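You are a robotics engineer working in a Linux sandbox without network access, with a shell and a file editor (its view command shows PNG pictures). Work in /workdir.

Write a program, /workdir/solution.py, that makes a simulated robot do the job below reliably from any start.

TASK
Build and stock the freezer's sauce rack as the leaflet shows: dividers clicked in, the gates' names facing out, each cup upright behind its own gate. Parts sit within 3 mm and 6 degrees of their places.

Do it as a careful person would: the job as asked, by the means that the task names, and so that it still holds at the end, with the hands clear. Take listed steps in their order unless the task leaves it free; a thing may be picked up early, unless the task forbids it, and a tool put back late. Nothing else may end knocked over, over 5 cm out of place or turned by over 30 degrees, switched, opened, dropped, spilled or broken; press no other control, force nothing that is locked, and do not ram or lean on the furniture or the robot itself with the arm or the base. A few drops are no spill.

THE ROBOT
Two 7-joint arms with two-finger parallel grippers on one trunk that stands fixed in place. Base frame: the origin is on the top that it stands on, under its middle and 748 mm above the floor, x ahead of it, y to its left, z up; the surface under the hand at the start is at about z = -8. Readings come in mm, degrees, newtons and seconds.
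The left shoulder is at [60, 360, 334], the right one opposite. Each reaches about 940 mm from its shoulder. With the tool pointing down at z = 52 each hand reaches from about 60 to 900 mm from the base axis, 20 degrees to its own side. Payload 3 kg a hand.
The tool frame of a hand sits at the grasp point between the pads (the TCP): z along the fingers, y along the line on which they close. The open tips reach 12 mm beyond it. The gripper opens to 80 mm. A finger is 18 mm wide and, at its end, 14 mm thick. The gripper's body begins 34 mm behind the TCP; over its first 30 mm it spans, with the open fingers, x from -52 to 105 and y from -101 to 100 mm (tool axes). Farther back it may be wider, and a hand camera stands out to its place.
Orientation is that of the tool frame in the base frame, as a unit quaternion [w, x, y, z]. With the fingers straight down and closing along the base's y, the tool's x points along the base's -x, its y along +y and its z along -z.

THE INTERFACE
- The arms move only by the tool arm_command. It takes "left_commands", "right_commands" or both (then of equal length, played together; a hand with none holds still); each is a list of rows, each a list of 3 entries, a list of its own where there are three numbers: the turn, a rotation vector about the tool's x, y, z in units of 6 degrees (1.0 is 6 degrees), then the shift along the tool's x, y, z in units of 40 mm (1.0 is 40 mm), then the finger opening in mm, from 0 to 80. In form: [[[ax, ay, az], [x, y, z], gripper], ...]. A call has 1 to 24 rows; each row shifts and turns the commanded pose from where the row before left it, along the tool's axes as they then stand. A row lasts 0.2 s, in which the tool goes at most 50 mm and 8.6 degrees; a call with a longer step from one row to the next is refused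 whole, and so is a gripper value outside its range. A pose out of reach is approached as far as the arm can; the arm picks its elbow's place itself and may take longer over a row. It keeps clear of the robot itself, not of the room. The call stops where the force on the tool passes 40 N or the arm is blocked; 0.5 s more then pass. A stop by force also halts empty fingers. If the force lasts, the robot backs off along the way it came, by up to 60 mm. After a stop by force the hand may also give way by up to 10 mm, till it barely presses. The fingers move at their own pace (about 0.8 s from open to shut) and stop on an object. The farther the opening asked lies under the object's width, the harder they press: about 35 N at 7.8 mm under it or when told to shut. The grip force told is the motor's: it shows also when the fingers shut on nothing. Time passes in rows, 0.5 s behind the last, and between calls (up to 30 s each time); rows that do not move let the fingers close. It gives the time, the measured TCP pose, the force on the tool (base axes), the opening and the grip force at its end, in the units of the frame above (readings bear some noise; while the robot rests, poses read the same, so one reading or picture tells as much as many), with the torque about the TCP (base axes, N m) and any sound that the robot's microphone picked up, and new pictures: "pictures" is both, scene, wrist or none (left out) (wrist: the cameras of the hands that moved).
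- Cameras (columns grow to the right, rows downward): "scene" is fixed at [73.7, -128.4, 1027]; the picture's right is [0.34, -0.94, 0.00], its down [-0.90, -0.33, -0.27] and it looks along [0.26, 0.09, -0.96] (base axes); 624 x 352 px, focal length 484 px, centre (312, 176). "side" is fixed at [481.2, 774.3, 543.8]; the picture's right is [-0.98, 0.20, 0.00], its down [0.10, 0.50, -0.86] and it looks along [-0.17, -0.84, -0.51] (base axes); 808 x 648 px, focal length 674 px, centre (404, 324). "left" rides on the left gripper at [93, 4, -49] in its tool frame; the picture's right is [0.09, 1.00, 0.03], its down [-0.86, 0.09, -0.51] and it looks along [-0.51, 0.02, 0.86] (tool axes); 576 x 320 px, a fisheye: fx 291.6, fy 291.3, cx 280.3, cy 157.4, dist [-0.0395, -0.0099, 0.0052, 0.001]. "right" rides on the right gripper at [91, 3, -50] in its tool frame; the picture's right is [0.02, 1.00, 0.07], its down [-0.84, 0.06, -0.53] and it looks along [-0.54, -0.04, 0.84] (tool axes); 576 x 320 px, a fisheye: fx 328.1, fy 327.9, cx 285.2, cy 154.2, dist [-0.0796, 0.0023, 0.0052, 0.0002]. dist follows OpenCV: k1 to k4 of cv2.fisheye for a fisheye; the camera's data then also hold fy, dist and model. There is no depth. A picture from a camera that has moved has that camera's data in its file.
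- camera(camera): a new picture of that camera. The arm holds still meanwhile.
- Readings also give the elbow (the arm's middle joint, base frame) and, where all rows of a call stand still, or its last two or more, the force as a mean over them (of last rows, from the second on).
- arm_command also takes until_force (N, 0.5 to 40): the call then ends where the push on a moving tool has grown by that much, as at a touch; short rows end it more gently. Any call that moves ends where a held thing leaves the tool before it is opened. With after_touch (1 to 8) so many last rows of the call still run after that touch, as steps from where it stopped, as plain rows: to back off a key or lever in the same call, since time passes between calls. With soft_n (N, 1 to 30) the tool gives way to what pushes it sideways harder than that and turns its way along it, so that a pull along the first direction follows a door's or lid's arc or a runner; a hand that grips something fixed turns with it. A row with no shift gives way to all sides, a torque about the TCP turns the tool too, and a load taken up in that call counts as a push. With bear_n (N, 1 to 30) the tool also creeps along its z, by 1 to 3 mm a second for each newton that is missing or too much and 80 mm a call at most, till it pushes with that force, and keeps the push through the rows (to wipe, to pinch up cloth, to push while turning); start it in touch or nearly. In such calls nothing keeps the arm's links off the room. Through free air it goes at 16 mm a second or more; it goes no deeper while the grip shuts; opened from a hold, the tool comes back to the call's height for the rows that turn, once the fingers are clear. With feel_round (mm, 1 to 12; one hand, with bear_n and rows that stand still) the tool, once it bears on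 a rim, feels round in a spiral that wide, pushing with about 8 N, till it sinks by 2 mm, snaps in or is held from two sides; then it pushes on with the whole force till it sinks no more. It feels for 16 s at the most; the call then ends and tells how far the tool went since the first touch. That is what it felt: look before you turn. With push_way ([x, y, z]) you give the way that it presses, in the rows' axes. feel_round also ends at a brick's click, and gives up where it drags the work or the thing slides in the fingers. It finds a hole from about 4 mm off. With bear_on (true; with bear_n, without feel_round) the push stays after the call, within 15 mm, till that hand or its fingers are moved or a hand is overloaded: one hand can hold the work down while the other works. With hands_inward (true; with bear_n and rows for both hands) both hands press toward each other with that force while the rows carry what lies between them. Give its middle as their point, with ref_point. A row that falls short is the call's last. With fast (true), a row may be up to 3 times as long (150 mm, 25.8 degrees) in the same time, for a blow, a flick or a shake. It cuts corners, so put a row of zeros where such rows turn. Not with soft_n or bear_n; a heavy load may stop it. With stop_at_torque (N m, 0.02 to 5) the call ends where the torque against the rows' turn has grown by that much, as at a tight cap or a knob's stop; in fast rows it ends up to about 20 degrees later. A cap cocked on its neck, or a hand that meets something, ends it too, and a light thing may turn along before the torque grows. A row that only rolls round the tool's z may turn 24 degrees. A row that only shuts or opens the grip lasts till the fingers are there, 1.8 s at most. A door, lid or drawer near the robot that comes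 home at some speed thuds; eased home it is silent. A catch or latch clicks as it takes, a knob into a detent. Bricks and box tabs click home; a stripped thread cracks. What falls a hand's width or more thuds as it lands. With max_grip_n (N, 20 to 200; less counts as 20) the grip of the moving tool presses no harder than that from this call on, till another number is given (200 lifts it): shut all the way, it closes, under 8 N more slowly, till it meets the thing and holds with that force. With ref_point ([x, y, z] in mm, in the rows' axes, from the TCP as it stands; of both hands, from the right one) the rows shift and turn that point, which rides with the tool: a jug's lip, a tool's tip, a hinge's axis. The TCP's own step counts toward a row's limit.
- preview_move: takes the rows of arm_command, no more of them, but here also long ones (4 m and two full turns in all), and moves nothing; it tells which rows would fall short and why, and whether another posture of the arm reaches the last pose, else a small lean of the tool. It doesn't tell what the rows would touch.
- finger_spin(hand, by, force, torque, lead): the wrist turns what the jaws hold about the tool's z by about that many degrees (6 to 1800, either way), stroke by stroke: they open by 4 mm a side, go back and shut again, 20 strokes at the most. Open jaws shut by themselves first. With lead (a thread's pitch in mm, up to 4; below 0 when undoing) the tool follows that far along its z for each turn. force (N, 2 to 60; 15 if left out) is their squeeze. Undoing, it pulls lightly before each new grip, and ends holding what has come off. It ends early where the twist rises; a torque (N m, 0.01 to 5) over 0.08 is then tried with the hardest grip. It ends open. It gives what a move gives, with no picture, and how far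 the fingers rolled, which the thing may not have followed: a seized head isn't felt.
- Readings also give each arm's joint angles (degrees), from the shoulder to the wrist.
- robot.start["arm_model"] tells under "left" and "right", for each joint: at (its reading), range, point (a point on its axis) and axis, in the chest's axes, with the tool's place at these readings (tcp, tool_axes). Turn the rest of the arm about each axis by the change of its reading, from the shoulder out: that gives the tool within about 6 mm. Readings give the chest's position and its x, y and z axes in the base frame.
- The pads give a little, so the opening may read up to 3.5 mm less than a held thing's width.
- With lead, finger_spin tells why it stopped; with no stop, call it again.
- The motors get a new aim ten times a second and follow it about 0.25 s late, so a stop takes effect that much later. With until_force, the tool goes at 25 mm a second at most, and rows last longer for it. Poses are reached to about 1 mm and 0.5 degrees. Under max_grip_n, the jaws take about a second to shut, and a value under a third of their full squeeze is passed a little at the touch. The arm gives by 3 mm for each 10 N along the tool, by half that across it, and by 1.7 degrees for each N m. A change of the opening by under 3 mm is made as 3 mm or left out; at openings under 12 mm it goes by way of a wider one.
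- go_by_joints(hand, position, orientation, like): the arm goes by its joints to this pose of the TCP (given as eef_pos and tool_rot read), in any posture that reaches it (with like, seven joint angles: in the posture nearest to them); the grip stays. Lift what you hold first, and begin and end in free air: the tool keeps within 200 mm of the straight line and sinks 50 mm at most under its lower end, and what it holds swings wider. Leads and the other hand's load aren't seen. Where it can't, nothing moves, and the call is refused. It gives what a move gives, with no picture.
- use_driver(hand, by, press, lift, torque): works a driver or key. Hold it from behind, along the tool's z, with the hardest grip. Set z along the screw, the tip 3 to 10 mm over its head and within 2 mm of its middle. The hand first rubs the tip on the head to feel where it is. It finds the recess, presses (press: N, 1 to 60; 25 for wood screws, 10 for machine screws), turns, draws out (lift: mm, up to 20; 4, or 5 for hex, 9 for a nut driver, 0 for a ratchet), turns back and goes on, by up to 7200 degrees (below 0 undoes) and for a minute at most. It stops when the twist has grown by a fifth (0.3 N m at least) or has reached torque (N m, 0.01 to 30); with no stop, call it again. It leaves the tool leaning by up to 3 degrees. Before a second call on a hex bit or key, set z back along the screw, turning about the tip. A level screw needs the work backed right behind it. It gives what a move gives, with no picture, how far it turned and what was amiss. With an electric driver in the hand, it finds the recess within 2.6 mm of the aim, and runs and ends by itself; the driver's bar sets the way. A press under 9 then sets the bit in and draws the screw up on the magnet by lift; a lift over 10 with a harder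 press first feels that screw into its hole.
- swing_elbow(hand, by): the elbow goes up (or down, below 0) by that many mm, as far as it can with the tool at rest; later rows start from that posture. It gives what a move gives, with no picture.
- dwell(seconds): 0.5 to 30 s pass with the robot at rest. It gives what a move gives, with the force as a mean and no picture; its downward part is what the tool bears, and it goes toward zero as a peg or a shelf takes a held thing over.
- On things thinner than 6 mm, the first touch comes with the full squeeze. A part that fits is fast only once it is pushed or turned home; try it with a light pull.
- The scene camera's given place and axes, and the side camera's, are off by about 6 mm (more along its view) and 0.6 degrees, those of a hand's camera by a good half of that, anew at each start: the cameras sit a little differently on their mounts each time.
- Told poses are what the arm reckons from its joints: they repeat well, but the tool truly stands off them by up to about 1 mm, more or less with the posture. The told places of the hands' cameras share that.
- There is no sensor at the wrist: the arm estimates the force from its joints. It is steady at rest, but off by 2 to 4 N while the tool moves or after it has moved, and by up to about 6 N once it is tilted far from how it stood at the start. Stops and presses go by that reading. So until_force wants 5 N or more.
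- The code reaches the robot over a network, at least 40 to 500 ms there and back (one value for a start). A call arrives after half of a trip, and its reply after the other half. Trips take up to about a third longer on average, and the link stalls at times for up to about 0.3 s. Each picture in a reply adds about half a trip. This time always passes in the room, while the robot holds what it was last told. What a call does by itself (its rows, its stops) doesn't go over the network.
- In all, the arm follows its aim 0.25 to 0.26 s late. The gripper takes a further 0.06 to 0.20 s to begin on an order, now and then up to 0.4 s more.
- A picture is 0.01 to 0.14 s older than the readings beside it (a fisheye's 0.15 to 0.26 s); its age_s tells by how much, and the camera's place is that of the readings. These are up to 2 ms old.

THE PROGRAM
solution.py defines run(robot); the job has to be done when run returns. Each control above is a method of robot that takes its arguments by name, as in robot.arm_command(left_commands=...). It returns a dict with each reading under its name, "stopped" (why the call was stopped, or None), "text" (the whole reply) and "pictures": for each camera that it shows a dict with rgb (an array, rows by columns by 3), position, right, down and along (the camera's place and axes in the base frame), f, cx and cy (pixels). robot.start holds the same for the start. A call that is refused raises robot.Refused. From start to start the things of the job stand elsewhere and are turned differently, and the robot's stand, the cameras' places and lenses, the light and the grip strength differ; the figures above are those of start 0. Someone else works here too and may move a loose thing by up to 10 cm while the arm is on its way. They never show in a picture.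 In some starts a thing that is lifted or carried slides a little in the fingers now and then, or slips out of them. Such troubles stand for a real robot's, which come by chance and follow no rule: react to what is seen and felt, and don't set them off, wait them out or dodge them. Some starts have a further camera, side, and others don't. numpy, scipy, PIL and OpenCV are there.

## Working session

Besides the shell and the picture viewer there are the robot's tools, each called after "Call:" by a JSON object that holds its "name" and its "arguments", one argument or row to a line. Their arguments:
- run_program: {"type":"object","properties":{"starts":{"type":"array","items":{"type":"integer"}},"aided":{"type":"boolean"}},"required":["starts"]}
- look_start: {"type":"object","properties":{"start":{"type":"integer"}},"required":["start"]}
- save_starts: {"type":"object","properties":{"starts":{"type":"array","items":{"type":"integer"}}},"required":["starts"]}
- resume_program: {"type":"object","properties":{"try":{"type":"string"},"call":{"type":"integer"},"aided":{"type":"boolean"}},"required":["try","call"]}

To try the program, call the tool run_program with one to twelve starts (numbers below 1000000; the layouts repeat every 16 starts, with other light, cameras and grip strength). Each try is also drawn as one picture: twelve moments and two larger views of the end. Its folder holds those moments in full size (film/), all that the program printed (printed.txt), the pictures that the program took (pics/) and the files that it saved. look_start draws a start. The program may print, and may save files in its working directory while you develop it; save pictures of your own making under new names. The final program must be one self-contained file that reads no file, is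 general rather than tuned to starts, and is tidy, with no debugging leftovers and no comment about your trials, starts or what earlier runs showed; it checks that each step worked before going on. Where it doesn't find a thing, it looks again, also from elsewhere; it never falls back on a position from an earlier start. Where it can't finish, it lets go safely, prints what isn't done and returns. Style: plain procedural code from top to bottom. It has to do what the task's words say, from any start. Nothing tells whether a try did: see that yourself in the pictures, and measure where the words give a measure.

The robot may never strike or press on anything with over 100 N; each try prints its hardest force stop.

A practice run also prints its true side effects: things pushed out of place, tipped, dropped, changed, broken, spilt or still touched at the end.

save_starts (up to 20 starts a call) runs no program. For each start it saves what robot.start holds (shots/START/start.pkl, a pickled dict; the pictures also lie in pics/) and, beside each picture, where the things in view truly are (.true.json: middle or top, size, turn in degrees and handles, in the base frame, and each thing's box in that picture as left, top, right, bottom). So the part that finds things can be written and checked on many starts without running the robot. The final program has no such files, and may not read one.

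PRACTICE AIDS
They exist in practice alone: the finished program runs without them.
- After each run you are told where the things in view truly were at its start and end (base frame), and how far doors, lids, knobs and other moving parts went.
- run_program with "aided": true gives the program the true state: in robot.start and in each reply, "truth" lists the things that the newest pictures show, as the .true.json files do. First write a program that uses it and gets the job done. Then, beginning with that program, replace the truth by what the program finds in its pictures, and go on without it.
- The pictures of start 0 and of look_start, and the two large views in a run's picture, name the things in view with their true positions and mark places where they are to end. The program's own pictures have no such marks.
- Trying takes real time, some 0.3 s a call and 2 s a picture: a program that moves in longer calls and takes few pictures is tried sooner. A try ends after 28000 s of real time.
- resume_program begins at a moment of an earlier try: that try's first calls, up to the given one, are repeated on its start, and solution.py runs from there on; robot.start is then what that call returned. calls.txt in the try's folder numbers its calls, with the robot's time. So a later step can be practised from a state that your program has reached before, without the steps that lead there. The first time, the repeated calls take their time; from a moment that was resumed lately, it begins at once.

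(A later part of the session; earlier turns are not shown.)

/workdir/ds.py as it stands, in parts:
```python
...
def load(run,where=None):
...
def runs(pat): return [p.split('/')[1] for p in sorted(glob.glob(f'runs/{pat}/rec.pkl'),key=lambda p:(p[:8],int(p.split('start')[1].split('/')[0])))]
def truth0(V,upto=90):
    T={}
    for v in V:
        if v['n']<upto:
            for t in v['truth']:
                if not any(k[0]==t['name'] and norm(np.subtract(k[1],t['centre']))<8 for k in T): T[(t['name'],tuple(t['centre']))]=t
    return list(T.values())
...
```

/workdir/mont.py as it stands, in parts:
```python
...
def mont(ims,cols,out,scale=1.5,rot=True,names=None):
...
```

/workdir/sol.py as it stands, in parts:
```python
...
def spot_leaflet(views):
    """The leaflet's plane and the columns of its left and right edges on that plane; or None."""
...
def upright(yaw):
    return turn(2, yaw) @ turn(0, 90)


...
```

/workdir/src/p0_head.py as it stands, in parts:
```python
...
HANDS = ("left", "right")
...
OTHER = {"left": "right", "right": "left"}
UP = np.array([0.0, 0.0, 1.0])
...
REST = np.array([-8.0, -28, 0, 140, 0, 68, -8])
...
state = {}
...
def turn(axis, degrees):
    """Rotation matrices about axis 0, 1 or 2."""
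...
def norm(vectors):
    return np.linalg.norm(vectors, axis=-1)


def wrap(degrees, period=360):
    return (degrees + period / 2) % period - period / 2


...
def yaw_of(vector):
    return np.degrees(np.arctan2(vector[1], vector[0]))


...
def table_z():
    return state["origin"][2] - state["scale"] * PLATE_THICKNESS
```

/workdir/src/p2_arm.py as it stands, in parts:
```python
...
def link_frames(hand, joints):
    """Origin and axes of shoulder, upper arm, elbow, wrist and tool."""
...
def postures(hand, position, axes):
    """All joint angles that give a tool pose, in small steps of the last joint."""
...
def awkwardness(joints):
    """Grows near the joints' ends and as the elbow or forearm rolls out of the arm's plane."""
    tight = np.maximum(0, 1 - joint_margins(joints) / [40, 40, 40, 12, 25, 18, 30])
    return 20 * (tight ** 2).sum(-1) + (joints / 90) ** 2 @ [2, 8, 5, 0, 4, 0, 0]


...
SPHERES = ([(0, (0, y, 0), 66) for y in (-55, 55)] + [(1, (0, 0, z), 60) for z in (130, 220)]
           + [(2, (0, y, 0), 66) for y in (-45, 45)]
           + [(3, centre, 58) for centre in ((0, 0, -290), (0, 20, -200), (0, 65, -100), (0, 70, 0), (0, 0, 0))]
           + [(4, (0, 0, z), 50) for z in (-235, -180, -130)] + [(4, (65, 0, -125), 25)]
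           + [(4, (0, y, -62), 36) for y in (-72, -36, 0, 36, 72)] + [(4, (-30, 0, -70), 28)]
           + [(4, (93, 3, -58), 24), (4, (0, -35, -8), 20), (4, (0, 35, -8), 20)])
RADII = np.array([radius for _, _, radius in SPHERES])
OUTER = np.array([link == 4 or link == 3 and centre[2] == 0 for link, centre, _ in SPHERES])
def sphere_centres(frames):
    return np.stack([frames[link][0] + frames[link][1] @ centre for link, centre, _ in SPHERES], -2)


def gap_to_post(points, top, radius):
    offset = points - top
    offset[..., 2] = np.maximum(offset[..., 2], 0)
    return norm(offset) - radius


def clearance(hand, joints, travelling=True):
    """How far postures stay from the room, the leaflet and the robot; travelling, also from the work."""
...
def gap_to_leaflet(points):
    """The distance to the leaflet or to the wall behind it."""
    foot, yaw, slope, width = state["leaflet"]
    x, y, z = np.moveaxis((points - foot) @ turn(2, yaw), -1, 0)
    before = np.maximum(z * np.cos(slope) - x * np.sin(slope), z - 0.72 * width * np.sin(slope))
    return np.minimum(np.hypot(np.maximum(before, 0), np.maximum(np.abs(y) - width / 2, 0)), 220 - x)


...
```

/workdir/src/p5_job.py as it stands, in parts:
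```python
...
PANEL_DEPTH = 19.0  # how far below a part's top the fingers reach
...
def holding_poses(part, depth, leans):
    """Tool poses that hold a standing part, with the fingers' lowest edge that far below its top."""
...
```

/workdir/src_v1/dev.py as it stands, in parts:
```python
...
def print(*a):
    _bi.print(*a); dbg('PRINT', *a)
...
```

```bash
cd /workdir && cat src/p3_plate.py src/p3b_leaflet.py src/p4_find.py
```

```text
# ---------------------------------------------------------------- the plate and the cameras' mounts

def dark_bars(view, grid, step):
    """Middle, yaw and length of each slot-like dark mark that the view shows on a level grid."""
    grey = colours_at(view, grid).mean(-1)
    ground = cv2.medianBlur(grey.astype(np.uint8), int(8 / step) * 2 + 1)
    dark = (grey < 0.6 * ground) & in_picture(view, project(view, grid))
    count, labels, stats, _ = cv2.connectedComponentsWithStats(dark.astype(np.uint8))
    bars = []
    for label in range(1, count):
        left, top, columns, rows, area = stats[label]
        if 40 < area * step ** 2 < 220:
            box = np.s_[top:top + rows, left:left + columns]
            points = grid[box][labels[box] == label]
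            spreads, directions = np.linalg.eigh(np.cov(points[:, :2].T))
            width, length = np.sqrt(12 * np.abs(spreads))
            if 22 < length < 36 and width < 7:
                bars.append([*points.mean(0), yaw_of(directions[:, 1]), length])
    return np.array(bars).reshape(-1, 5)


def match_slots(bars, slots, yaw, within):
    """Index pairs of slots and of the bars that lie on them."""
    gaps = norm(slots[:, None, :2] - bars[:, :2])
    fits = (gaps < within) & (np.abs(wrap(SLOT_YAWS[:, None] + yaw - bars[:, 3], 180)) < 12)
    return np.nonzero(fits)


def spot_plate(view):
    """Origin, yaw and scale of the slot pattern in a view, or None."""
    bars = dark_bars(view, level_grid(np.array([350.0, 0, 8]), 300, 500, 1), 1)
    model, seen = SLOTS[:, :2] @ [1, 1j], bars[:, :2] @ [1, 1j]
    most, best = 14, None
    for bar in bars:
        for slot, flip in np.ndindex(len(SLOTS), 2):
            yaw, scale = bar[3] - SLOT_YAWS[slot] + 180 * flip, 1.0
            origin = bar[:3] - turn(2, yaw) @ SLOTS[slot]
            for within in (12, 6, 3):
                slots, marks = match_slots(bars, origin + scale * SLOTS @ turn(2, yaw).T, yaw, within)
                if len(slots) < 5:
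                    break
                factor, shift = np.polyfit(model[slots], seen[marks], 1)
                origin, yaw, scale = np.array([shift.real, shift.imag, bar[2]]), np.angle(factor, True), abs(factor)
            if len(slots) > most:
                most, best = len(slots), (origin, yaw, scale)
    return best


def find_plate(robot):
    for x, y in ((330, 40), (330, -40), (330, 250), (330, -250), (450, 40), (230, -40)):
        for view in look(robot, HANDS, np.array([x, y, 0.0]), 420, 0, 10):
            found = spot_plate(view)
            if found:
                state["origin"], state["yaw"], state["scale"] = found
                return
    raise Unfinished("the plate wasn't found")


def slot_sightings(view):
    """The slots that a view shows whole, and their pixels."""
    bars = dark_bars(view, level_grid(on_plate(90, 0), 150, 150, 0.4), 0.4)
    if len(bars):
        bars = bars[np.abs(bars[:, 4] - np.median(bars[:, 4])) < 1.5]
    slots, marks = match_slots(bars, np.array([on_plate(*slot) for slot in SLOTS]), state["yaw"], 22)
    return slots, project(view, bars[marks, :3])


def fit_plate_and_mounts(views):
    """Adjusts the plate's pose and scale and the cameras' mounts till all views agree on the slots."""
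    sightings = [(view, *slot_sightings(view)) for view in views]
    sightings = [sighting for sighting in sightings if len(sighting[1]) >= 8]
    if min(sum(view["camera"] == hand for view, _, _ in sightings) for hand in HANDS) < 4:
        return False

    def misfit(values):
        slots = values[:3] + values[4] * SLOTS @ turn(2, values[3]).T
        errors = values[5:].reshape(-1, 6)
        parts = [errors[:2] / [4, 4, 6, 0.4, 0.4, 0.4], errors[2:] / [0.3, 0.3, 0.3, 0.06, 0.06, 0.06]]
        for (view, seen, pixels), sway in zip(sightings, errors[2:]):
            mounted = remount(view, errors[HANDS.index(view["camera"])] + sway)
            parts.append((project(mounted, slots[seen]) - pixels) / 0.25)
        return np.concatenate([part.ravel() for part in parts])

    guess = np.r_[state["origin"], state["yaw"], state["scale"], np.zeros(12 + 6 * len(sightings))]
    guess = least_squares(misfit, guess, x_scale="jac").x
    fit = least_squares(misfit, guess, x_scale="jac", loss="soft_l1", f_scale=2)
    if np.median(np.abs(fit.fun)) > 1.5:
        return False
    state["origin"], state["yaw"], state["scale"] = fit.x[:3], fit.x[3], fit.x[4]
    state["mount"].update(left=fit.x[5:11], right=fit.x[11:17])
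    return True


def calibrate(robot):
    views = []
    for aside in (0, 20):
        for hand in HANDS:
            middle = on_plate(90, 0)
            outward = yaw_of(middle - state["shoulder"][hand])
            for distance, yaw, slant in ((400, -45, 10), (220, -50, 30), (230, 0, 45), (200, 40, 0),
                                         (220, 130, 30), (330, 130, 10)):
                views += look(robot, [hand], middle, distance, outward - SIDE[hand] * (yaw + aside), slant)
        if fit_plate_and_mounts(views):
            state["clutter_z"] = on_plate(0, 0, PANEL["stop"][1])[2] + 8
            return
    raise Unfinished("the plate's slots couldn't be measured")


# ---------------------------------------------------------------- the leaflet

def board_grid(distance, yaw, tilt, step):
    """Points on a leaning plane: rows go up it, columns from left to right."""
    up, right = np.meshgrid(np.arange(0, 140, step), np.arange(-400, 400, step), indexing="ij")
    slope = np.radians(tilt)
    return np.stack([distance + up * np.cos(slope), -right, up * np.sin(slope)], -1) @ turn(2, yaw).T


def board_mismatch(plane, views, step):
    """Is lowest where the views show the same print on the plane."""
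    grid = board_grid(*plane, step)
    prints = []
    for view in views:
        grey = np.log(colours_at(view, grid).mean(-1) + 20)
        detail = cv2.GaussianBlur(grey, None, 0.8) - cv2.GaussianBlur(grey, None, 3)
        prints.append(detail.ravel() / norm(detail.ravel()))
    return -np.mean(np.corrcoef(prints)[np.triu_indices(len(views), 1)])


def spot_leaflet(views):
    """The leaflet's plane and the columns of its left and right edges on that plane; or None."""
    planes = [(distance, yaw, 60) for distance in range(420, 640, 8) for yaw in np.arange(-30, 30.1, 2.5)]
    plane = min(planes, key=lambda plane: board_mismatch(plane, views, 5))
    fit = minimize(board_mismatch, plane, (views, 2), method="Nelder-Mead",
                   options={"initial_simplex": plane + np.vstack([np.zeros(3), np.diag([4, 1, 2])]), "xatol": 0.1})
    if fit.fun > -0.25:
        return None
    blues = np.array([np.log(colours_at(view, board_grid(*fit.x, 1))[..., 2] + 20) for view in views])
    steps = np.median(blues[..., 6:] - blues[..., :-6], axis=1).mean(0)
    left, right = np.indices((len(steps), len(steps)))
    edges = np.maximum(steps[left], 0) * np.maximum(-steps[right], 0) * (np.abs(right - left - 425) < 55)
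    left, right = np.unravel_index(edges.argmax(), edges.shape)
    return fit.x, left + 3, right + 3


def read_lanes(picture):
    """Sauce and number of cups of each lane, from the discs in the leaflet's plan; or None."""
    balanced = (picture / np.percentile(picture, 75, axis=(0, 1))).astype(np.float32)
    hue, saturation, _ = np.moveaxis(cv2.cvtColor(balanced, cv2.COLOR_RGB2HSV), -1, 0)
    lanes = []
    for sauce, (least, most) in zip(SAUCES, ((-35, 28), (28, 72), (72, 170))):
        coloured = (saturation > 0.3) & (wrap(hue) > least) & (wrap(hue) < most)
        depth = cv2.distanceTransform(cv2.medianBlur(coloured.astype(np.uint8), 3), cv2.DIST_L2, 5)
        discs = cv2.connectedComponentsWithStats((depth > max(6, 0.75 * depth.max())).astype(np.uint8))[3][1:]
        if not len(discs) or np.ptp(discs[:, 0]) > 6:
            return None
        lanes.append((discs[0, 0], sauce, 1 + round(np.ptp(discs[:, 1]) / 27)))
    return [lane[1:] for lane in sorted(lanes)] if max(lane[2] for lane in lanes) <= len(CUPS_U) else None


def read_leaflet(robot):
    """Finds the leaflet, and reads the lanes from it till two views agree."""
    for aside in (0, 120, -120):
        views = []
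        for hand, y, yaw in (("left", 140, -5), ("left", 20, -10), ("right", -110, 10)):
            views += look(robot, [hand], np.array([520.0, y + aside, 60]), 430, yaw, 22)
        found = len(views) > 1 and spot_leaflet(views)
        if not found:
            continue
        (distance, yaw, tilt), left, right = found
        state["leaflet"] = (turn(2, yaw) @ [distance, 400 - (left + right) / 2, 0], yaw, np.radians(tilt), right - left)
        plan = board_grid(distance, yaw, tilt, 1)[:, right - (right - left) // 3:right]
        readings = []
        for turned, far in ((0, 280), (20, 280), (-20, 260), (0, 220)):
            for view in look(robot, ["right"], plan.mean((0, 1)), far, yaw + turned, 32):
                lanes = read_lanes(colours_at(view, plan))
                if lanes and lanes in readings:
                    return lanes
                readings.append(lanes)
    raise Unfinished("the leaflet couldn't be read")# ---------------------------------------------------------------- finding parts by their outlines
#
# A part is a dict with kind, colour, position and axes. Its outline lies in its own xy plane: for a cup the label
# on the lid; for a flat part the wall, with the origin in the middle of its foot, y to its top and the name toward z.

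# How strongly a pixel has a colour: the least of these weighted sums of its log red, green and blue.
TINTS = {"red": [(1, -1, 0)], "yellow": [(1.8, 0, -1.4), (-0.4, 2.2, -1.4)], "green": [(-1.5, 1.5, 0)],
         "black": [(-0.8, 0, 0), (0, -0.8, 0)], "white": [(-0.6, 0, 1.5)]}


def outline(kind, count):
    """Points and tangents, count on each of the outline's four sides, and half the thickness at each."""
    part = (np.arange(4 * count) + 0.5) / count
    if kind == "cup":
        return state["scale"] * LABEL_RADIUS * heading(90 * part), heading(90 * part + 90), np.zeros(len(part))
    length, height = PANEL[kind]
    half, bevel = length / 2, BEVEL * (kind == "divider")
    starts = np.array([[2 - half, 0, 0], [half, 3, 0], [half - bevel - 2, height, 0], [-half, height - bevel, 0]])
    ends = np.array([[half - 2, 0, 0], [half, height - bevel, 0], [2 + bevel - half, height, 0], [-half, 3, 0]])
    side = part.astype(int)
    spans = (ends - starts)[side]
    return (state["scale"] * (starts[side] + spans * (part - side)[:, None]), spans / norm(spans)[:, None],
            np.where(side == 0, FOOT, WALL) / 2)


def outline_steps(view, image, kind, positions, axes, reach, count):
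    """For many poses, by how much an image is higher just inside the part's outline than just outside it."""
    points, tangents, half_thickness = outline(kind, count)
    camera = np.einsum("ni,nij->nj", view["position"] - positions, axes)[:, None]
    outward = np.cross(tangents, camera - points) * np.sign(camera[..., 2:])
    outward /= norm(outward)[..., None] + 1e-9
    edge = points + outward * np.abs(outward[..., 2:]) * half_thickness[:, None]
    pixels = [project(view, positions[:, None] + (edge + way * outward) @ np.swapaxes(axes, 1, 2)).astype(np.float32)
              for way in (-reach, reach)]
    inner, outer = [cv2.remap(image, side, None, cv2.INTER_LINEAR) for side in pixels]
    return inner - outer, in_picture(view, pixels[1]).all(-1)


def likeness(views, kind, colour, positions, axes, reach=2.0, count=5):
    """How well poses fit the views, up to 1."""
    total, seen = np.zeros((len(positions), 4)), np.zeros((len(positions), 1))
    for view in views:
        image = (np.log(view["rgb"] + 12) @ np.float32(TINTS[colour]).T).min(-1)
        for first in range(0, len(positions), 4000):
            some = np.s_[first:first + 4000]
            steps, whole = outline_steps(view, image, kind, positions[some], axes[some], reach, count)
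            total[some] += np.tanh(steps / 0.35).reshape(-1, 4, count).mean(-1) * whole[:, None]
            seen[some, 0] += whole
    sides = total / np.maximum(seen, min(len(views), 2))
    if kind == "divider":
        return sides @ [0.15, 0.15, 0.35, 0.15] + 0.2 * sides[:, ::2].min(-1)
    return 0.7 * sides.mean(-1) + 0.3 * sides.min(-1)


def sharpness(views, kind, positions, axes):
    """How exactly poses lie on the views' edges."""
    total = 0
    for view in views:
        steps, whole = outline_steps(view, view["rgb"], kind, positions, axes, 0.7, 18)
        pieces = norm(steps.reshape(len(positions), 12, -1, 3).mean(-2))
        total = total + np.sqrt(pieces + 10).mean(-1) * whole
    return total


def climb(score, positions, axes, shift, spin, rounds=10):
    """Improves poses by ever smaller random shifts and spins in their own axes; gives them with their scores."""
    random = np.random.default_rng(0)
    rows = np.arange(len(positions))
    for size in np.geomspace(1, 0.1, rounds):
        steps = size * random.normal(size=(len(positions), 60, 6))
        steps[:, 0] = 0
        shifted = positions[:, None] + (steps[..., :3] * shift) @ np.swapaxes(axes, 1, 2)
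        spins = Rotation.from_rotvec((steps[..., 3:] * spin).reshape(-1, 3), degrees=True).as_matrix()
        spun = axes[:, None] @ spins.reshape(len(positions), -1, 3, 3)
        scores = score(shifted.reshape(-1, 3), spun.reshape(-1, 3, 3)).reshape(len(positions), -1)
        best = scores.argmax(1)
        positions, axes = shifted[rows, best], spun[rows, best]
    return positions, axes, scores.max(1)


def upright(yaw):
    return turn(2, yaw) @ turn(0, 90)


def best_apart(positions, scores, gap, most):
    """Indices of the best scores, no two of them nearer together than gap."""
    chosen, left = [], np.argsort(-scores)
    while len(left) and len(chosen) < most:
        chosen.append(left[0])
        left = left[norm(positions[left] - positions[left[0]]) > gap]
    return chosen


def spot_standing(views, kind, colour, spots):
    """The parts of a kind and colour that stand near any of these spots, the clearest first."""
    height = table_z() + state["scale"] * (CUP_HEIGHT if kind == "cup" else PLATE_THICKNESS)
    positions = np.column_stack([spots[:, :2], np.full(len(spots), height)])
    yaws = np.random.default_rng(0).uniform(-90, 90, len(spots))
    axes = turn(2, yaws) if kind == "cup" else upright(yaws)
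    rough = best_apart(positions, likeness(views, kind, colour, positions, axes, 4, 3), 15, 60)
    positions, axes = positions[rough], axes[rough]
    shift, spin = ((5, 5, 0), 0) if kind == "cup" else ((PANEL[kind][0] / 7, 0, 4), (0, 5, 0))
    for _ in range(2):
        positions, axes, scores = climb(lambda *poses: likeness(views, kind, colour, *poses),
                                        positions, axes, shift, spin, 6)
    return [dict(kind=kind, colour=colour, position=positions[index], axes=axes[index], score=scores[index])
            for index in best_apart(positions, scores, 35, 9)]


def sharpen(views, part):
    """The standing part with its pose fitted closely to the edges in these views."""
    shift, spin = ((1, 1, 0), 0) if part["kind"] == "cup" else ((1.5, 0.5, 0.7), (0, 150 / PANEL[part["kind"]][0] / 2, 0))
    positions, axes, _ = climb(lambda *poses: sharpness(views, part["kind"], *poses),
                               part["position"][None], part["axes"][None], shift, spin, 12)
    return dict(part, position=positions[0], axes=axes[0])


def name_evidence(views, gate):
    """Above 0 where the views show print on the gate's face toward its z, or none on the other; else below."""
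    evidence = 0
    for view in views:
        sight = view["position"] - gate["position"]
        facing = sight @ gate["axes"][:, 2] / norm(sight)
        face = level_grid(np.array([0, 17, np.sign(facing) * WALL / 2]), 21, 9, 0.5)
        face = gate["position"] + state["scale"] * face @ gate["axes"].T
        if abs(facing) > 0.22 and in_picture(view, project(view, face)).all():
            grey = np.log(colours_at(view, face).mean(-1) + 12)
            strokes = cv2.GaussianBlur(grey, None, 2, sigmaY=0.8) - cv2.GaussianBlur(grey, None, 2, sigmaY=8)
            evidence += facing * np.log(strokes.std() / 0.045)
    return evidence


def face_by_name(robot, views, gate):
    """Turns the gate's axes so that z comes out of the face with the name."""
    outward = yaw_of(gate["axes"][:, 2] * np.sign(gate["axes"][0, 2]))
    for turned in (0, 180, 30, -30):
        if abs(name_evidence(views, gate)) > 0.6:
            break
        views = views + look(robot, HANDS, gate["position"] + 15 * UP, 190, outward + turned, 35)
    if name_evidence(views, gate) < 0:
        gate["axes"] = gate["axes"] @ turn(1, 180)


def table_spots(middle, half, step):
    """Spots round a point that are clear of the leaflet and the arms' feet."""
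    spots = level_grid(np.r_[middle[:2], 0], half, half, step).reshape(-1, 3)
    feet = np.minimum(*[gap_to_post(spots, state["shoulder"][hand], 90) for hand in HANDS])
    return spots[(gap_to_leaflet(spots) > 0) & (feet > 0)]


def survey(robot, wanted, aside):
    """The likeliest parts, as many of each (kind, colour) as wanted, from views over the whole table."""
    found = {sort: [] for sort in wanted}
    for hand in HANDS:
        views = []
        for x, y, yaw, slant in ((260, 280, 0, 0), (440, 280, 0, 25), (380, 330, 60, 25), (380, 260, -60, 20)):
            views += look(robot, [hand], np.array([x, SIDE[hand] * (y + aside), 0.0]), 420,
                          SIDE[hand] * (yaw + aside / 4), slant)
        spots = table_spots((370, SIDE[hand] * 310), 310, 2.5)
        for kind, colour in wanted:
            found[kind, colour] += spot_standing(views, kind, colour, spots[::2] if kind == "cup" else spots)
    return [part for sort, count in wanted.items() for part in clearest(found[sort])[:count]]


def clearest(parts):
    return sorted(parts, key=lambda part: -part["score"])


def look_round(robot, middle, wall_yaw):
    """Close views of things that stand like a wall along this yaw: from both sides and from above."""
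    across = wrap(wall_yaw + 90, 180)
    hands = ["left" if middle[1] > 0 else "right"]
    return (look(robot, hands, middle, 230, across, 32) + look(robot, hands, middle, 260, wrap(across, 90), 0)
            + look(robot, HANDS, middle, 230, across + 180, 25))


def measure_dividers(robot, rough):
    """The row of dividers in their holder that the first of the rough ones belongs to."""
    best = rough[0]
    near = [part["position"] for part in rough if norm(part["position"] - best["position"]) < 150]
    views = look_round(robot, np.mean(near, 0) + 20 * UP, yaw_of(best["axes"][:, 0]))
    best = sharpen(views, best)
    row = state["scale"] * DIVIDER_PITCH * np.arange(-3, 4)[:, None]
    scores = likeness(views, "divider", "white", best["position"] + row * best["axes"][:, 2], np.array([best["axes"]] * 7))
    first = np.convolve(scores, np.ones(4), "valid").argmax()
    if scores[first:first + 4].min() < 0.25:
        return []
    row = row[first:first + 4]
    fits = [sharpen(views, dict(best, position=best["position"] + offset * best["axes"][:, 2])) for offset in row]
    axes = Rotation.from_matrix([fit["axes"] for fit in fits]).mean().as_matrix()
    origin = np.median([fit["position"] for fit in fits] - row * axes[:, 2], axis=0)
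    return [dict(best, position=origin + offset * axes[:, 2], axes=axes) for offset in row]


def measure_short_parts(robot, rough, wanted):
    """The gates and back stops in their holder."""
    places = np.array([part["position"] for part in rough])
    middle = places[np.argsort(norm(places - np.median(places, 0)))[:-1]]
    middle = (middle.min(0) + middle.max(0)) / 2
    views = look_round(robot, middle + 20 * UP, yaw_of(clearest(rough)[0]["axes"][:, 0]))
    parts = [sharpen(views, part) for (kind, colour), count in wanted.items() if kind in ("gate", "stop")
             for part in spot_standing(views, kind, colour, table_spots(middle, 150, 1.5))[:count] if part["score"] > 0.6]
    for part in parts:
        if part["kind"] == "gate":
            face_by_name(robot, views, part)
    return parts


def find_parts(robot, seats):
    wanted = Counter((seat["kind"], seat["colour"]) for seat in seats)
    for aside in (0, 90, -90):
        rough = survey(robot, wanted, aside)
        parts = [part for part in rough if part["kind"] == "cup" and part["score"] > 0.5]
        parts += measure_short_parts(robot, [part for part in rough if part["kind"] in ("gate", "stop")], wanted)
        parts += measure_dividers(robot, [part for part in rough if part["kind"] == "divider"])
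        if len(parts) == len(seats):
            return parts
    raise Unfinished("not all parts were found")
```

```bash
cd /workdir && cat t2.py ds.py ed.py lg.sh last.sh show.py moved.py; ls runs | tr '\n' ' '
```

```text
from ds import *
import json,time,sys
# offline reach test on recorded layouts
for r in runs('010*')+['009_start0','009_start5']:
    V=load(r);T=truth0(V);S=[v for v in V if 'survey' in v['where']];L=[v for v in V if 'leaflet' in v['where']]+([S[1],S[5]] if len(S)>2 else S)
    (d,yaw,tilt),a,b=spot_leaflet(L);state['leaflet']=(turn(2,yaw)@[d,400-(a+b)/2,0],yaw,np.radians(tilt),b-a)
    state['reading']={h+'_joint angles':REST for h in HANDS};state['load']={h:np.zeros((0,3)) for h in HANDS}
    P=state['parts']=[]
    for t in T:
        k=t['name'].split()[-1]
        if k=='deck':continue
        P.append(dict(kind=k,colour=t['name'].split()[0],position=np.array([*t['centre'][:2],table_z()+state['scale']*(40 if k=='cup' else 13.3)]),axes=np.eye(3) if k=='cup' else upright(t['yaw']-90*(k=='divider'))))
    seats=plan_seats([('red',3),('yellow',1),('green',2)]);print(r[9:],'w',b-a,end=': ');t0=time.time()
    for s in seats:
        loose=[p for p in P if name_of(p)==name_of(s) and not any(o['part'] is p for o in seats)]
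        if not loose: continue
        p=min(loose,key=lambda p:norm(p['position']-seat_pose(s)['position']))
        poses=holding_poses(p,CUP_DEPTH,(0,-10)) if p['kind']=='cup' else holding_poses(p,PANEL_DEPTH,(0,-10,-20,8))
        W=picking_ways(p,poses,seat_pose(s));tag=''
        if not W and p['kind']=='cup':
            W=picking_ways(p,holding_poses(p,16,(-20,-27,-34,-41)),dict(position=np.array([330,-520,p['position'][2]]),axes=np.eye(3)));tag='SHIFT'
        if W:
            c,h,hi,lo,q=W[0];print(f"{tag}{p['kind'][0]}{h[0].upper()}{c:.0f}"+(f"/{np.degrees(np.arccos(-lo[1][2,2])):.0f}" if lo[1][2,2]>-.999 else '')+(f"!q5={q[4]:.0f}{p['position'][:2]}" if abs(q[4])>90 else ''),end=' ')
        else: print('NONE',p['kind'],p['position'][:2],end=' ')
        s['part']=p;p.update(seat_pose(s))
    print('t',round(time.time()-t0))
import pickle,glob,numpy as np,importlib,cv2
import sol
from sol import *
np.set_printoptions(suppress=True,linewidth=200,precision=1)
def load(run,where=None):
    d=pickle.load(open(f'runs/{run}/rec.pkl','rb'));state.clear();state.update(d['state']);V=[]
    for r in d['rec']:
        p=r['pic']
        state['reading']=r['reading']
        v=as_view(r['camera'],p) if r['camera'] in HANDS else dict(p,camera=r['camera'],rgb=p['rgb'].astype(np.float32),position=np.array(p['position'],float),axes=np.array([p['right'],p['down'],p['along']],float))
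        V.append(dict(v,n=r['n'],where=r['where'],truth=r['truth'],reading=r['reading']))
    state['reading']=d['rec'][0]['reading']
    return [v for v in V if where is None or where in v['where']]
def runs(pat): return [p.split('/')[1] for p in sorted(glob.glob(f'runs/{pat}/rec.pkl'),key=lambda p:(p[:8],int(p.split('start')[1].split('/')[0])))]
def truth0(V,upto=90):
    T={}
    for v in V:
        if v['n']<upto:
            for t in v['truth']:
                if not any(k[0]==t['name'] and norm(np.subtract(k[1],t['centre']))<8 for k in T): T[(t['name'],tuple(t['centre']))]=t
    return list(T.values())
from mont import mont
def u8(a): return np.clip(a,0,255).astype(np.uint8)
def sub(f, a, b, n=1):
    p = '/workdir/src/' + f; s = open(p).read()
    assert s.count(a) >= 1 and (n == 0 or s.count(a) == n), (f, s.count(a), a[:60])
    open(p, 'w').write(s.replace(a, b))
def func(f, name, new):
    import re
    p = '/workdir/src/' + f; s = open(p).read()
    m = re.search(r'^def %s\(.*?(?=\n\n\n|\Z)' % name, s, re.S | re.M); assert m, name
    new = new.strip('\n')
    open(p, 'w').write(s[:m.start()] + new + s[m.end():] if new else s[:m.start()] + s[m.end() + 3:])
#!/bin/bash
# lg.sh run from to
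awk -v a=$2 -v b=$3 '{ if ($1+0>0) n=$1+0; if (n>=a && n<=b) print }' /workdir/runs/$1/log.txt | grep -v -E " dwell|every row" | sed -E -e "s/'(head pan|stops so far)[^']*',? ?//g" -e "s/ \[\]//" -e "s/stopped in row ([0-9]+) \((left|right) hand\): the force on the tool changed.*/TOUCH/" -e 's/<(fit_panel|stock_cup)//' -e 's/, /,/g' -e 's/<[a-z_<>]+//' | if [ -z "$4" ]; then sed -E 's/ q \[[^]]*\]//'; else cat; fi | cut -c1-${W:-190}
ls -d /workdir/runs/* | tail -${1:-1}
import pickle,sys
from mont import mont
ims=[];N=[]
for a in sys.argv[3:]:
    run,ns=a.split(':');R={r['n']:r for r in pickle.load(open(f'runs/{run}/rec.pkl','rb'))['rec']}
    for n in ns.split(','):
        n=int(n);n=sorted(R)[n] if n<0 else n
        im=R[n]['pic']['rgb'];ims.append(im if R[n]['camera'] in('left','right') else im[::-1,::-1]);N.append(f'{run}:{n}')
mont(ims,int(sys.argv[1]),'v/a.png',float(sys.argv[2]),names=N)
import pickle,sys,numpy as np,glob,os
# lists things that changed place between pictures while not in a hand
for run in sys.argv[1:]:
  for d in sorted(glob.glob('runs/'+run)):
    R=pickle.load(open(d+'/rec.pkl','rb'))['rec'];known=[];out=[];held=None
    for r in R:
        tcp=[np.array(r['reading'][h+'_eef_pos']) for h in('left','right')]
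        for t in r['truth'] or []:
            c=np.array(t['centre'])
            if c[2]>55: continue
            same=[k for k in known if k[0]==t['name']]
            dist=min([np.linalg.norm(k[1]-c) for k in same],default=999)
            if dist>1.8:
                if r['n']>90 and (min(np.linalg.norm((p-c)[:2]) for p in tcp)>3.5 or t['tilt']>3) and 'deck' not in t['name']: out.append(f"{r['n']}:{t['name'][:3]}-{t['name'].split()[-1][:3]}{c.astype(int).tolist()}d{dist:.0f}t{t['tilt']}".replace(' ',''))
                known.append((t['name'],c))
    print(os.path.basename(d),*out)
002_start0 003_start0 004_start0 005_start0 007_start0 008_start0 009_start0 009_start12 009_start5 010_start1 010_start12 010_start13 010_start2 010_start3 010_start4 010_start6 010_start7 010_start8 010_start9 
```

```bash
cd /workdir && ls shots/13 shots/13/pics && cat mont.py && python3 - <<'E'
from PIL import Image
import numpy as np,glob
from mont import mont
ims=[];N=[]
for s in (13,4,12,7):
    for f in sorted(glob.glob(f'shots/{s}/pics/*scene.png')):
        ims.append(np.array(Image.open(f).convert('RGB')));N.append(f)
mont(ims,2,'v/a.png',1.4,names=N)
E
```

```text
shots/13:
pics
start.pkl

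shots/13/pics:
000_left.json
000_left.png
000_left.true.json
000_right.json
000_right.png
000_right.true.json
000_scene.json
000_scene.png
000_scene.true.json
000_side.json
000_side.png
000_side.true.json
import pickle,cv2,numpy as np,sys
def mont(ims,cols,out,scale=1.5,rot=True,names=None):
    L=[]
    for i,im in enumerate(ims):
        im=np.ascontiguousarray(im[::-1,::-1,::-1] if rot else im[:,:,::-1])
        im=cv2.resize(im,None,fx=scale,fy=scale,interpolation=cv2.INTER_CUBIC if scale>=1 else cv2.INTER_AREA)
        if names: cv2.putText(im,str(names[i]),(5,20),0,0.6,(255,0,255),2)
        L.append(im)
    H=max(i.shape[0] for i in L);W=max(i.shape[1] for i in L)
    L=[cv2.copyMakeBorder(i,0,H-i.shape[0],0,W-i.shape[1],0) for i in L]
    while len(L)%cols: L.append(np.zeros_like(L[0]))
    cv2.imwrite(out,np.vstack([np.hstack(L[j:j+cols]) for j in range(0,len(L),cols)]))
if __name__=='__main__':
    P=pickle.load(open(sys.argv[1],'rb'))
    D={p[0]:p[1] for p in P}
    n=sys.argv[3].split(',')
    mont([D[k]['rgb'] for k in n],2,sys.argv[2],float(sys.argv[4]) if len(sys.argv)>4 else 1.5,names=n)
```

View /workdir/v/a.png

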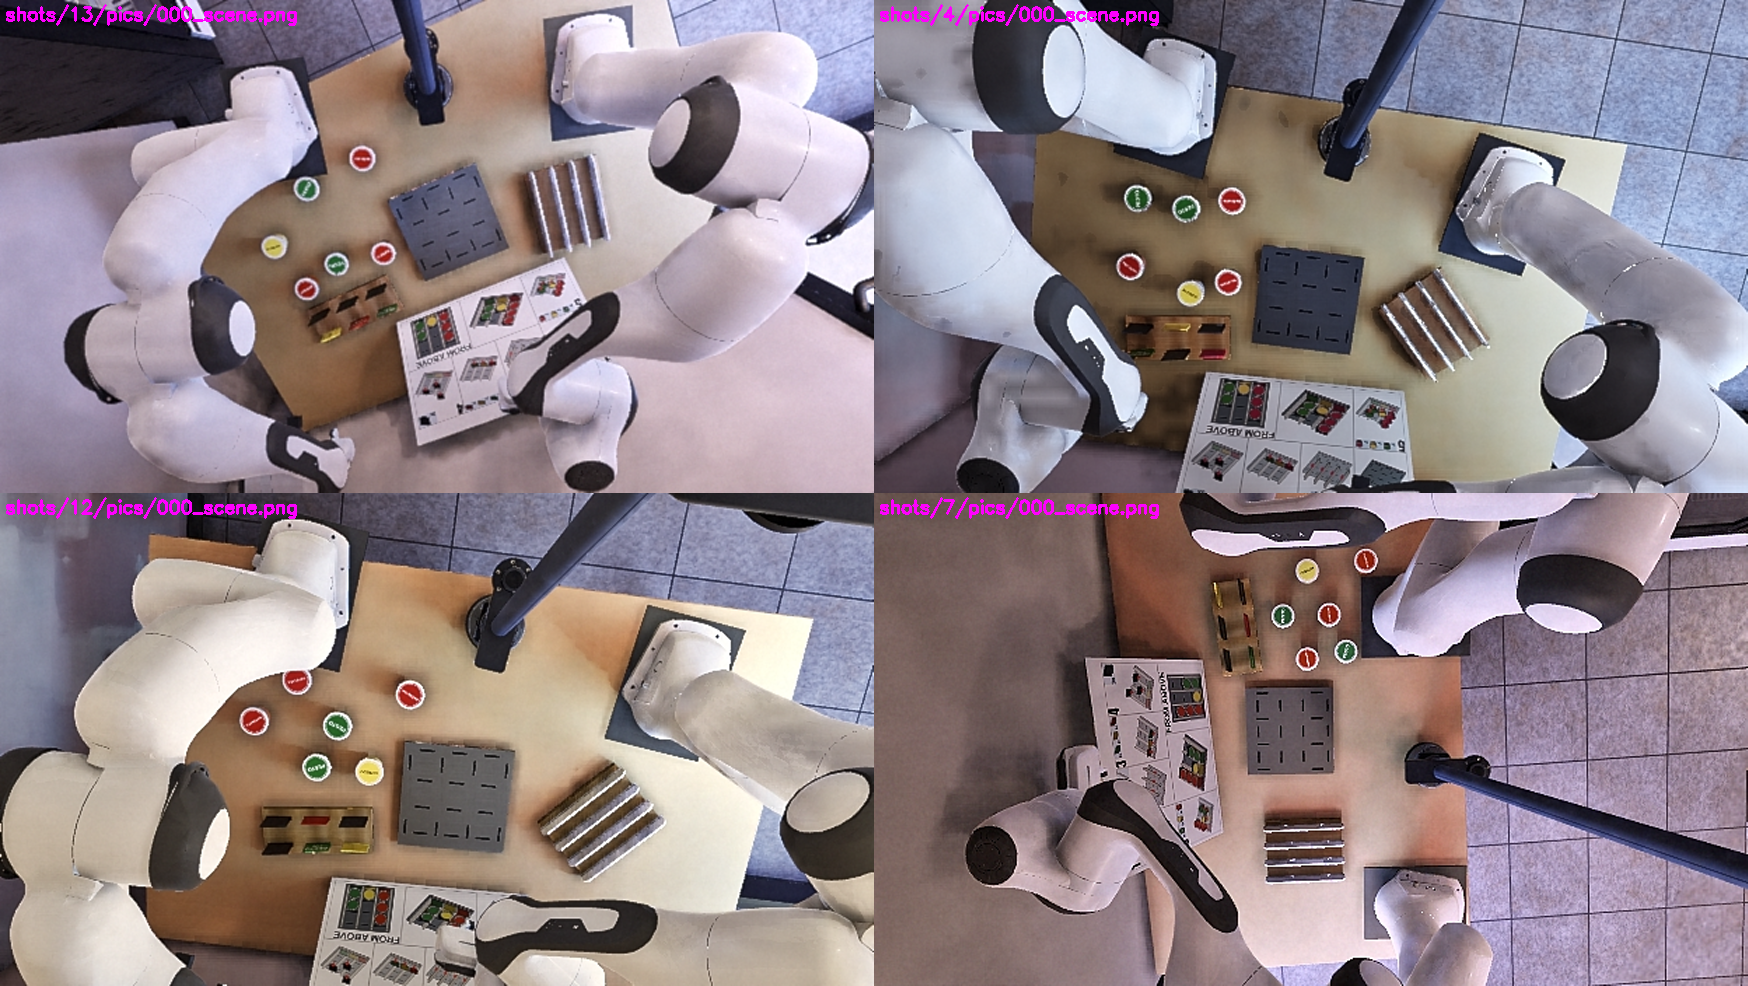

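```bash
cd /workdir && cat > lay.py <<'E'
from ds import *
import os
def layout(r):
    f=f'v/lay_{r}.pkl'
    if os.path.exists(f):
        state.clear();state.update(pickle.load(open(f,'rb')));return state['parts']
    V=load(r);T=truth0(V);S=[v for v in V if 'survey' in v['where']];L=[v for v in V if 'leaflet' in v['where']]+([S[1],S[5]] if len(S)>2 else S)
    if r[:3] in('009','010'):
        (d,yaw,tilt),a,b=spot_leaflet(L);state['leaflet']=(turn(2,yaw)@[d,400-(a+b)/2,0],yaw,np.radians(tilt),b-a)
    state['reading']={h+'_joint angles':REST for h in HANDS};state['load']={h:np.zeros((0,3)) for h in HANDS}
    P=state['parts']=[]
    for t in T:
        k=t['name'].split()[-1]
        if k=='deck':continue
        P.append(dict(kind=k,colour=t['name'].split()[0],position=np.array([*t['centre'][:2],table_z()+state['scale']*(40 if k=='cup' else 13.3)]),axes=np.eye(3) if k=='cup' else upright(t['yaw']-90*(k=='divider'))))
    pickle.dump(dict(state),open(f,'wb'))
    return P
def terms(hand,q):
    c=sphere_centres(link_frames(hand,q[None]));other=sphere_centres(link_frames(OTHER[hand],REST))
    G=dict(leaf=gap_to_leaflet(c)-5,y=680-np.abs(c[...,1]),x=c[...,0]+140,foot=gap_to_post(c,[15,0,80],65),pole=gap_to_post(c,[-30,0,900],40),obase=gap_to_post(c,state['shoulder'][OTHER[hand]],80),oarm=(norm(c[:,:,None]-other)-RADII).min(-1)-25)
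    G['own']=np.where(OUTER,gap_to_post(c,state['shoulder'][hand],70),999);G['self']=np.where(OUTER,(norm(c[:,:,None]-c[:,None,:4])-RADII[:4]).min(-1)-10,999)
    return ' '.join(f"{k}[{(v[0]-RADII).argmin()}]={(v[0]-RADII).min():.0f}" for k,v in G.items() if (v[0]-RADII).min()<30)
E
cat > t9.py <<'E'
from lay import *
for r,xy in (('010_start1',(531,-109)),('010_start4',(511,-137)),('010_start13',(510,-180)),('009_start0',(502,-182))):
    P=layout(r);p=min(P,key=lambda p:norm(p['position'][:2]-xy));foot,yaw,sl,w=state['leaflet']
    print(r,p['kind'],p['position'],'yaw',round(yaw_of(p['axes'][:,0])),'in leaflet frame',(p['position']-foot)@turn(2,yaw),'half w',w/2,'yaw',round(yaw))
    for lean in (0,-10,-20):
      for pose in holding_poses(p,PANEL_DEPTH,(lean,)):
        J=postures('right',*pose)
        if not len(J): print('  none');continue
        g=clearance('right',J,False);q=J[(g-0.01*awkwardness(J)).argmax()]
        print('  ',lean,'cam at',pose[1][:,0],'gap',round(g.max()),terms('right',q))
for i,s in enumerate(SPHERES):print(i,s,end=';')
E
python3 t9.py
```

```text
010_start1 gate [ 531. -109.    5.] yaw -83 in leaflet frame [ -48.7 -194.6    5. ] half w 219.0 yaw 12
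   0 cam at [-0.1  1.  -0. ] gap -15 leaf[19]=-15
   0 cam at [ 0.1 -1.  -0. ] gap -15 leaf[15]=-15
   -10 cam at [-0.1  1.   0.2] gap -14 leaf[19]=-14
   -10 cam at [ 0.1 -1.   0.2] gap -16 leaf[15]=-16
   -20 cam at [-0.1  0.9  0.3] gap -14 leaf[19]=-14
   -20 cam at [ 0.1 -0.9  0.3] gap -18 leaf[15]=-18
010_start4 gate [ 511.  -137.     4.9] yaw 107 in leaflet frame [ -53.9 -205.9    4.9] half w 222.5 yaw 11
   0 cam at [ 0.3 -1.  -0. ] gap -10 leaf[15]=-10
   0 cam at [-0.3  1.  -0. ] gap -10 leaf[19]=-10
   -10 cam at [ 0.3 -0.9  0.2] gap -9 leaf[15]=-9
   -10 cam at [-0.3  0.9  0.2] gap -11 leaf[19]=-11
   -20 cam at [ 0.3 -0.9  0.3] gap -9 leaf[15]=-9
   -20 cam at [-0.3  0.9  0.3] gap -13 leaf[19]=-13
010_start13 gate [ 510.  -180.    12.6] yaw -76 in leaflet frame [ -47.8 -227.3   12.6] half w 227.5 yaw 15
   0 cam at [-0.2  1.  -0. ] gap -12 leaf[19]=-12
   0 cam at [ 0.2 -1.  -0. ] gap -12 leaf[15]=-12
   -10 cam at [-0.2  1.   0.2] gap -10 leaf[19]=-10
   -10 cam at [ 0.2 -1.   0.2] gap -12 leaf[15]=-12
   -20 cam at [-0.2  0.9  0.3] gap -5 leaf[19]=-5
   -20 cam at [ 0.2 -0.9  0.3] gap -13 leaf[15]=-13
009_start0 stop [ 502.  -182.     6.3] yaw 98 in leaflet frame [ -48.9 -170.5    6.3] half w 218.5 yaw 8
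   0 cam at [ 0.1 -1.  -0. ] gap -7 leaf[15]=-7
   0 cam at [-0.1  1.  -0. ] gap -7 leaf[19]=-7
   -10 cam at [ 0.1 -1.   0.2] gap -7 leaf[15]=-7
   -10 cam at [-0.1  1.   0.2] gap -7 leaf[19]=-7
   -20 cam at [ 0.1 -0.9  0.3] gap -8 leaf[15]=-8
   -20 cam at [-0.1  0.9  0.3] gap -8 leaf[19]=-8
0 (0, (0, -55, 0), 66);1 (0, (0, 55, 0), 66);2 (1, (0, 0, 130), 60);3 (1, (0, 0, 220), 60);4 (2, (0, -45, 0), 66);5 (2, (0, 45, 0), 66);6 (3, (0, 0, -290), 58);7 (3, (0, 20, -200), 58);8 (3, (0, 65, -100), 58);9 (3, (0, 70, 0), 58);10 (3, (0, 0, 0), 58);11 (4, (0, 0, -235), 50);12 (4, (0, 0, -180), 50);13 (4, (0, 0, -130), 50);14 (4, (65, 0, -125), 25);15 (4, (0, -72, -62), 36);16 (4, (0, -36, -62), 36);17 (4, (0, 0, -62), 36);18 (4, (0, 36, -62), 36);19 (4, (0, 72, -62), 36);20 (4, (-30, 0, -70), 28);21 (4, (93, 3, -58), 24);22 (4, (0, -35, -8), 20);23 (4, (0, 35, -8), 20);
```

```bash
cd /workdir && ls runs/010_start1 runs/010_start1/film | head -40; grep -n -E "\[53[01]\.[0-9], -1(0[7-9]|10)" runs/010_start1/log.txt | cut -c1-170; grep -n -E "\[5(09|10|11)\.[0-9], -1(3[5-9])" runs/010_start4/log.txt | cut -c1-170;  python3 - <<'E'
from lay import *
for r in ('010_start1','010_start4'):
    P=layout(r);S=[p for p in P if p['kind'] in('gate','stop')]
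    print(np.array([(p['position']-S[0]['position'])@S[0]['axes'] for p in S])/state['scale'],[p['kind'] for p in S])
E
```

```text
runs/010_start1:
calls.txt
film
film.png
log.txt
pics
printed.txt
rec.pkl
solution.py

runs/010_start1/film:
00_0s.png
01_18s.png
02_44s.png
03_67s.png
04_85s.png
05_104s.png
06_124s.png
07_155s.png
08_185s.png
09_220s.png
10_274s.png
11_304s.png
[[  0.    0.    0. ]
 [ 76.6   0.  -57.3]
 [-76.5   0.  -57. ]
 [  0.1   0.  -57.6]
 [ 76.6   0.   -0.6]
 [-76.6  -0.    0.6]] ['gate', 'stop', 'gate', 'stop', 'gate', 'stop']
[[   0.     0.     0. ]
 [   0.1    0.   -57.2]
 [ -76.3    0.   -58.1]
 [ -76.7   -0.     0.1]
 [-153.1    0.    -0.8]
 [-153.     0.   -58. ]] ['gate', 'stop', 'gate', 'stop', 'gate', 'stop']
```

```bash
cd /workdir && for s in 1 4 13; do echo == $s; cat runs/010_start$s/printed.txt | tail -2; done; grep -n -E "\[50[1-3]\.[0-9], -18[0-4]" runs/009_start0/log.txt | cut -c1-190; python3 - <<'E'
from lay import *
for r in runs('010*')+['009_start0','009_start5']:
    P=layout(r);foot,yaw,sl,w=state['leaflet']
    print(r,round(table_z()),[ (p['kind'][0],*np.round(((p['position']-foot)@turn(2,yaw))[:2]+[0,w/2]).astype(int).tolist(),round(wrap(yaw_of(p['axes'][:,0])-yaw-90,180))) for p in P if p['kind'] in('gate','stop') and gap_to_leaflet(p['position']+60*UP)<110])
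E
python3 show.py 2 1.3 010_start1:-1,-2 010_start4:-1,-2
```

```text
== 1
Not done: a gate is out of reach 240
== 4
Not done: lost at lift 161
== 13
Not done: not in 275
215:256 322.4 go_ r approach<pick_panel<fit_panel [501.8, -181.2, 123.5] F [-1.5, 0.7, -0.2] o 18.0 0.0 q [17, 10, 4, 142, -2, 28, -75] ['stops so far: 1, the hardest at 46 N']
218:259 326.1 arm r pick_panel<fit_panel [501.5, -181.9, 47.0] F [0.1, -0.3, 1.4] o 18.0 0.0 q [18, 22, 3, 141, -4, 17, -73] ['stops so far: 1, the hardest at 46 N']
219:260 327.1 arm r pick_panel<fit_panel [501.4, -181.8, 46.9] F [0.3, -0.3, 1.3] o 4.0 35.0 q [18, 22, 3, 141, -4, 17, -73] ['stops so far: 1, the hardest at 46 N']
220:261 328.5 arm r pick_panel<fit_panel [501.7, -182.2, 62.2] F [-1.1, 0.6, -0.8] o 4.0 35.2 q [17, 20, 4, 141, -4, 19, -73] ['stops so far: 1, the hardest at 46 N']
221:262 329.9 arm r pick_panel<fit_panel [501.5, -182.0, 123.5] F [-0.7, -0.2, 1.2] o 4.0 34.8 q [16, 10, 6, 142, -2, 28, -74] ['stops so far: 1, the hardest at 46 N']
010_start1 -8 [('g', -59, -52, -8), ('g', -49, 24, -5)]
010_start2 -1 [('g', -11, -55, 3)]
010_start3 -9 [('s', -53, -57, 14), ('s', -72, 18, 14)]
010_start4 -9 [('g', -54, 17, 6), ('s', -46, -61, 9)]
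010_start6 0 [('s', 45, -89, -27), ('s', -7, -62, -27)]
010_start7 -6 [('s', -62, 10, 3), ('s', -60, -64, 3)]
010_start8 -8 [('g', 12, -91, 19)]
010_start9 -2 [('g', -64, 73, -1), ('g', -64, -6, 0)]
010_start12 -2 [('g', -79, 47, 2), ('g', -72, -28, 8)]
010_start13 -1 [('g', -45, -79, 2), ('g', -48, 0, -1)]
009_start0 -7 [('g', -49, -31, 3), ('s', -49, 48, 0)]
009_start5 -6 [('s', -33, -30, -1)]
```

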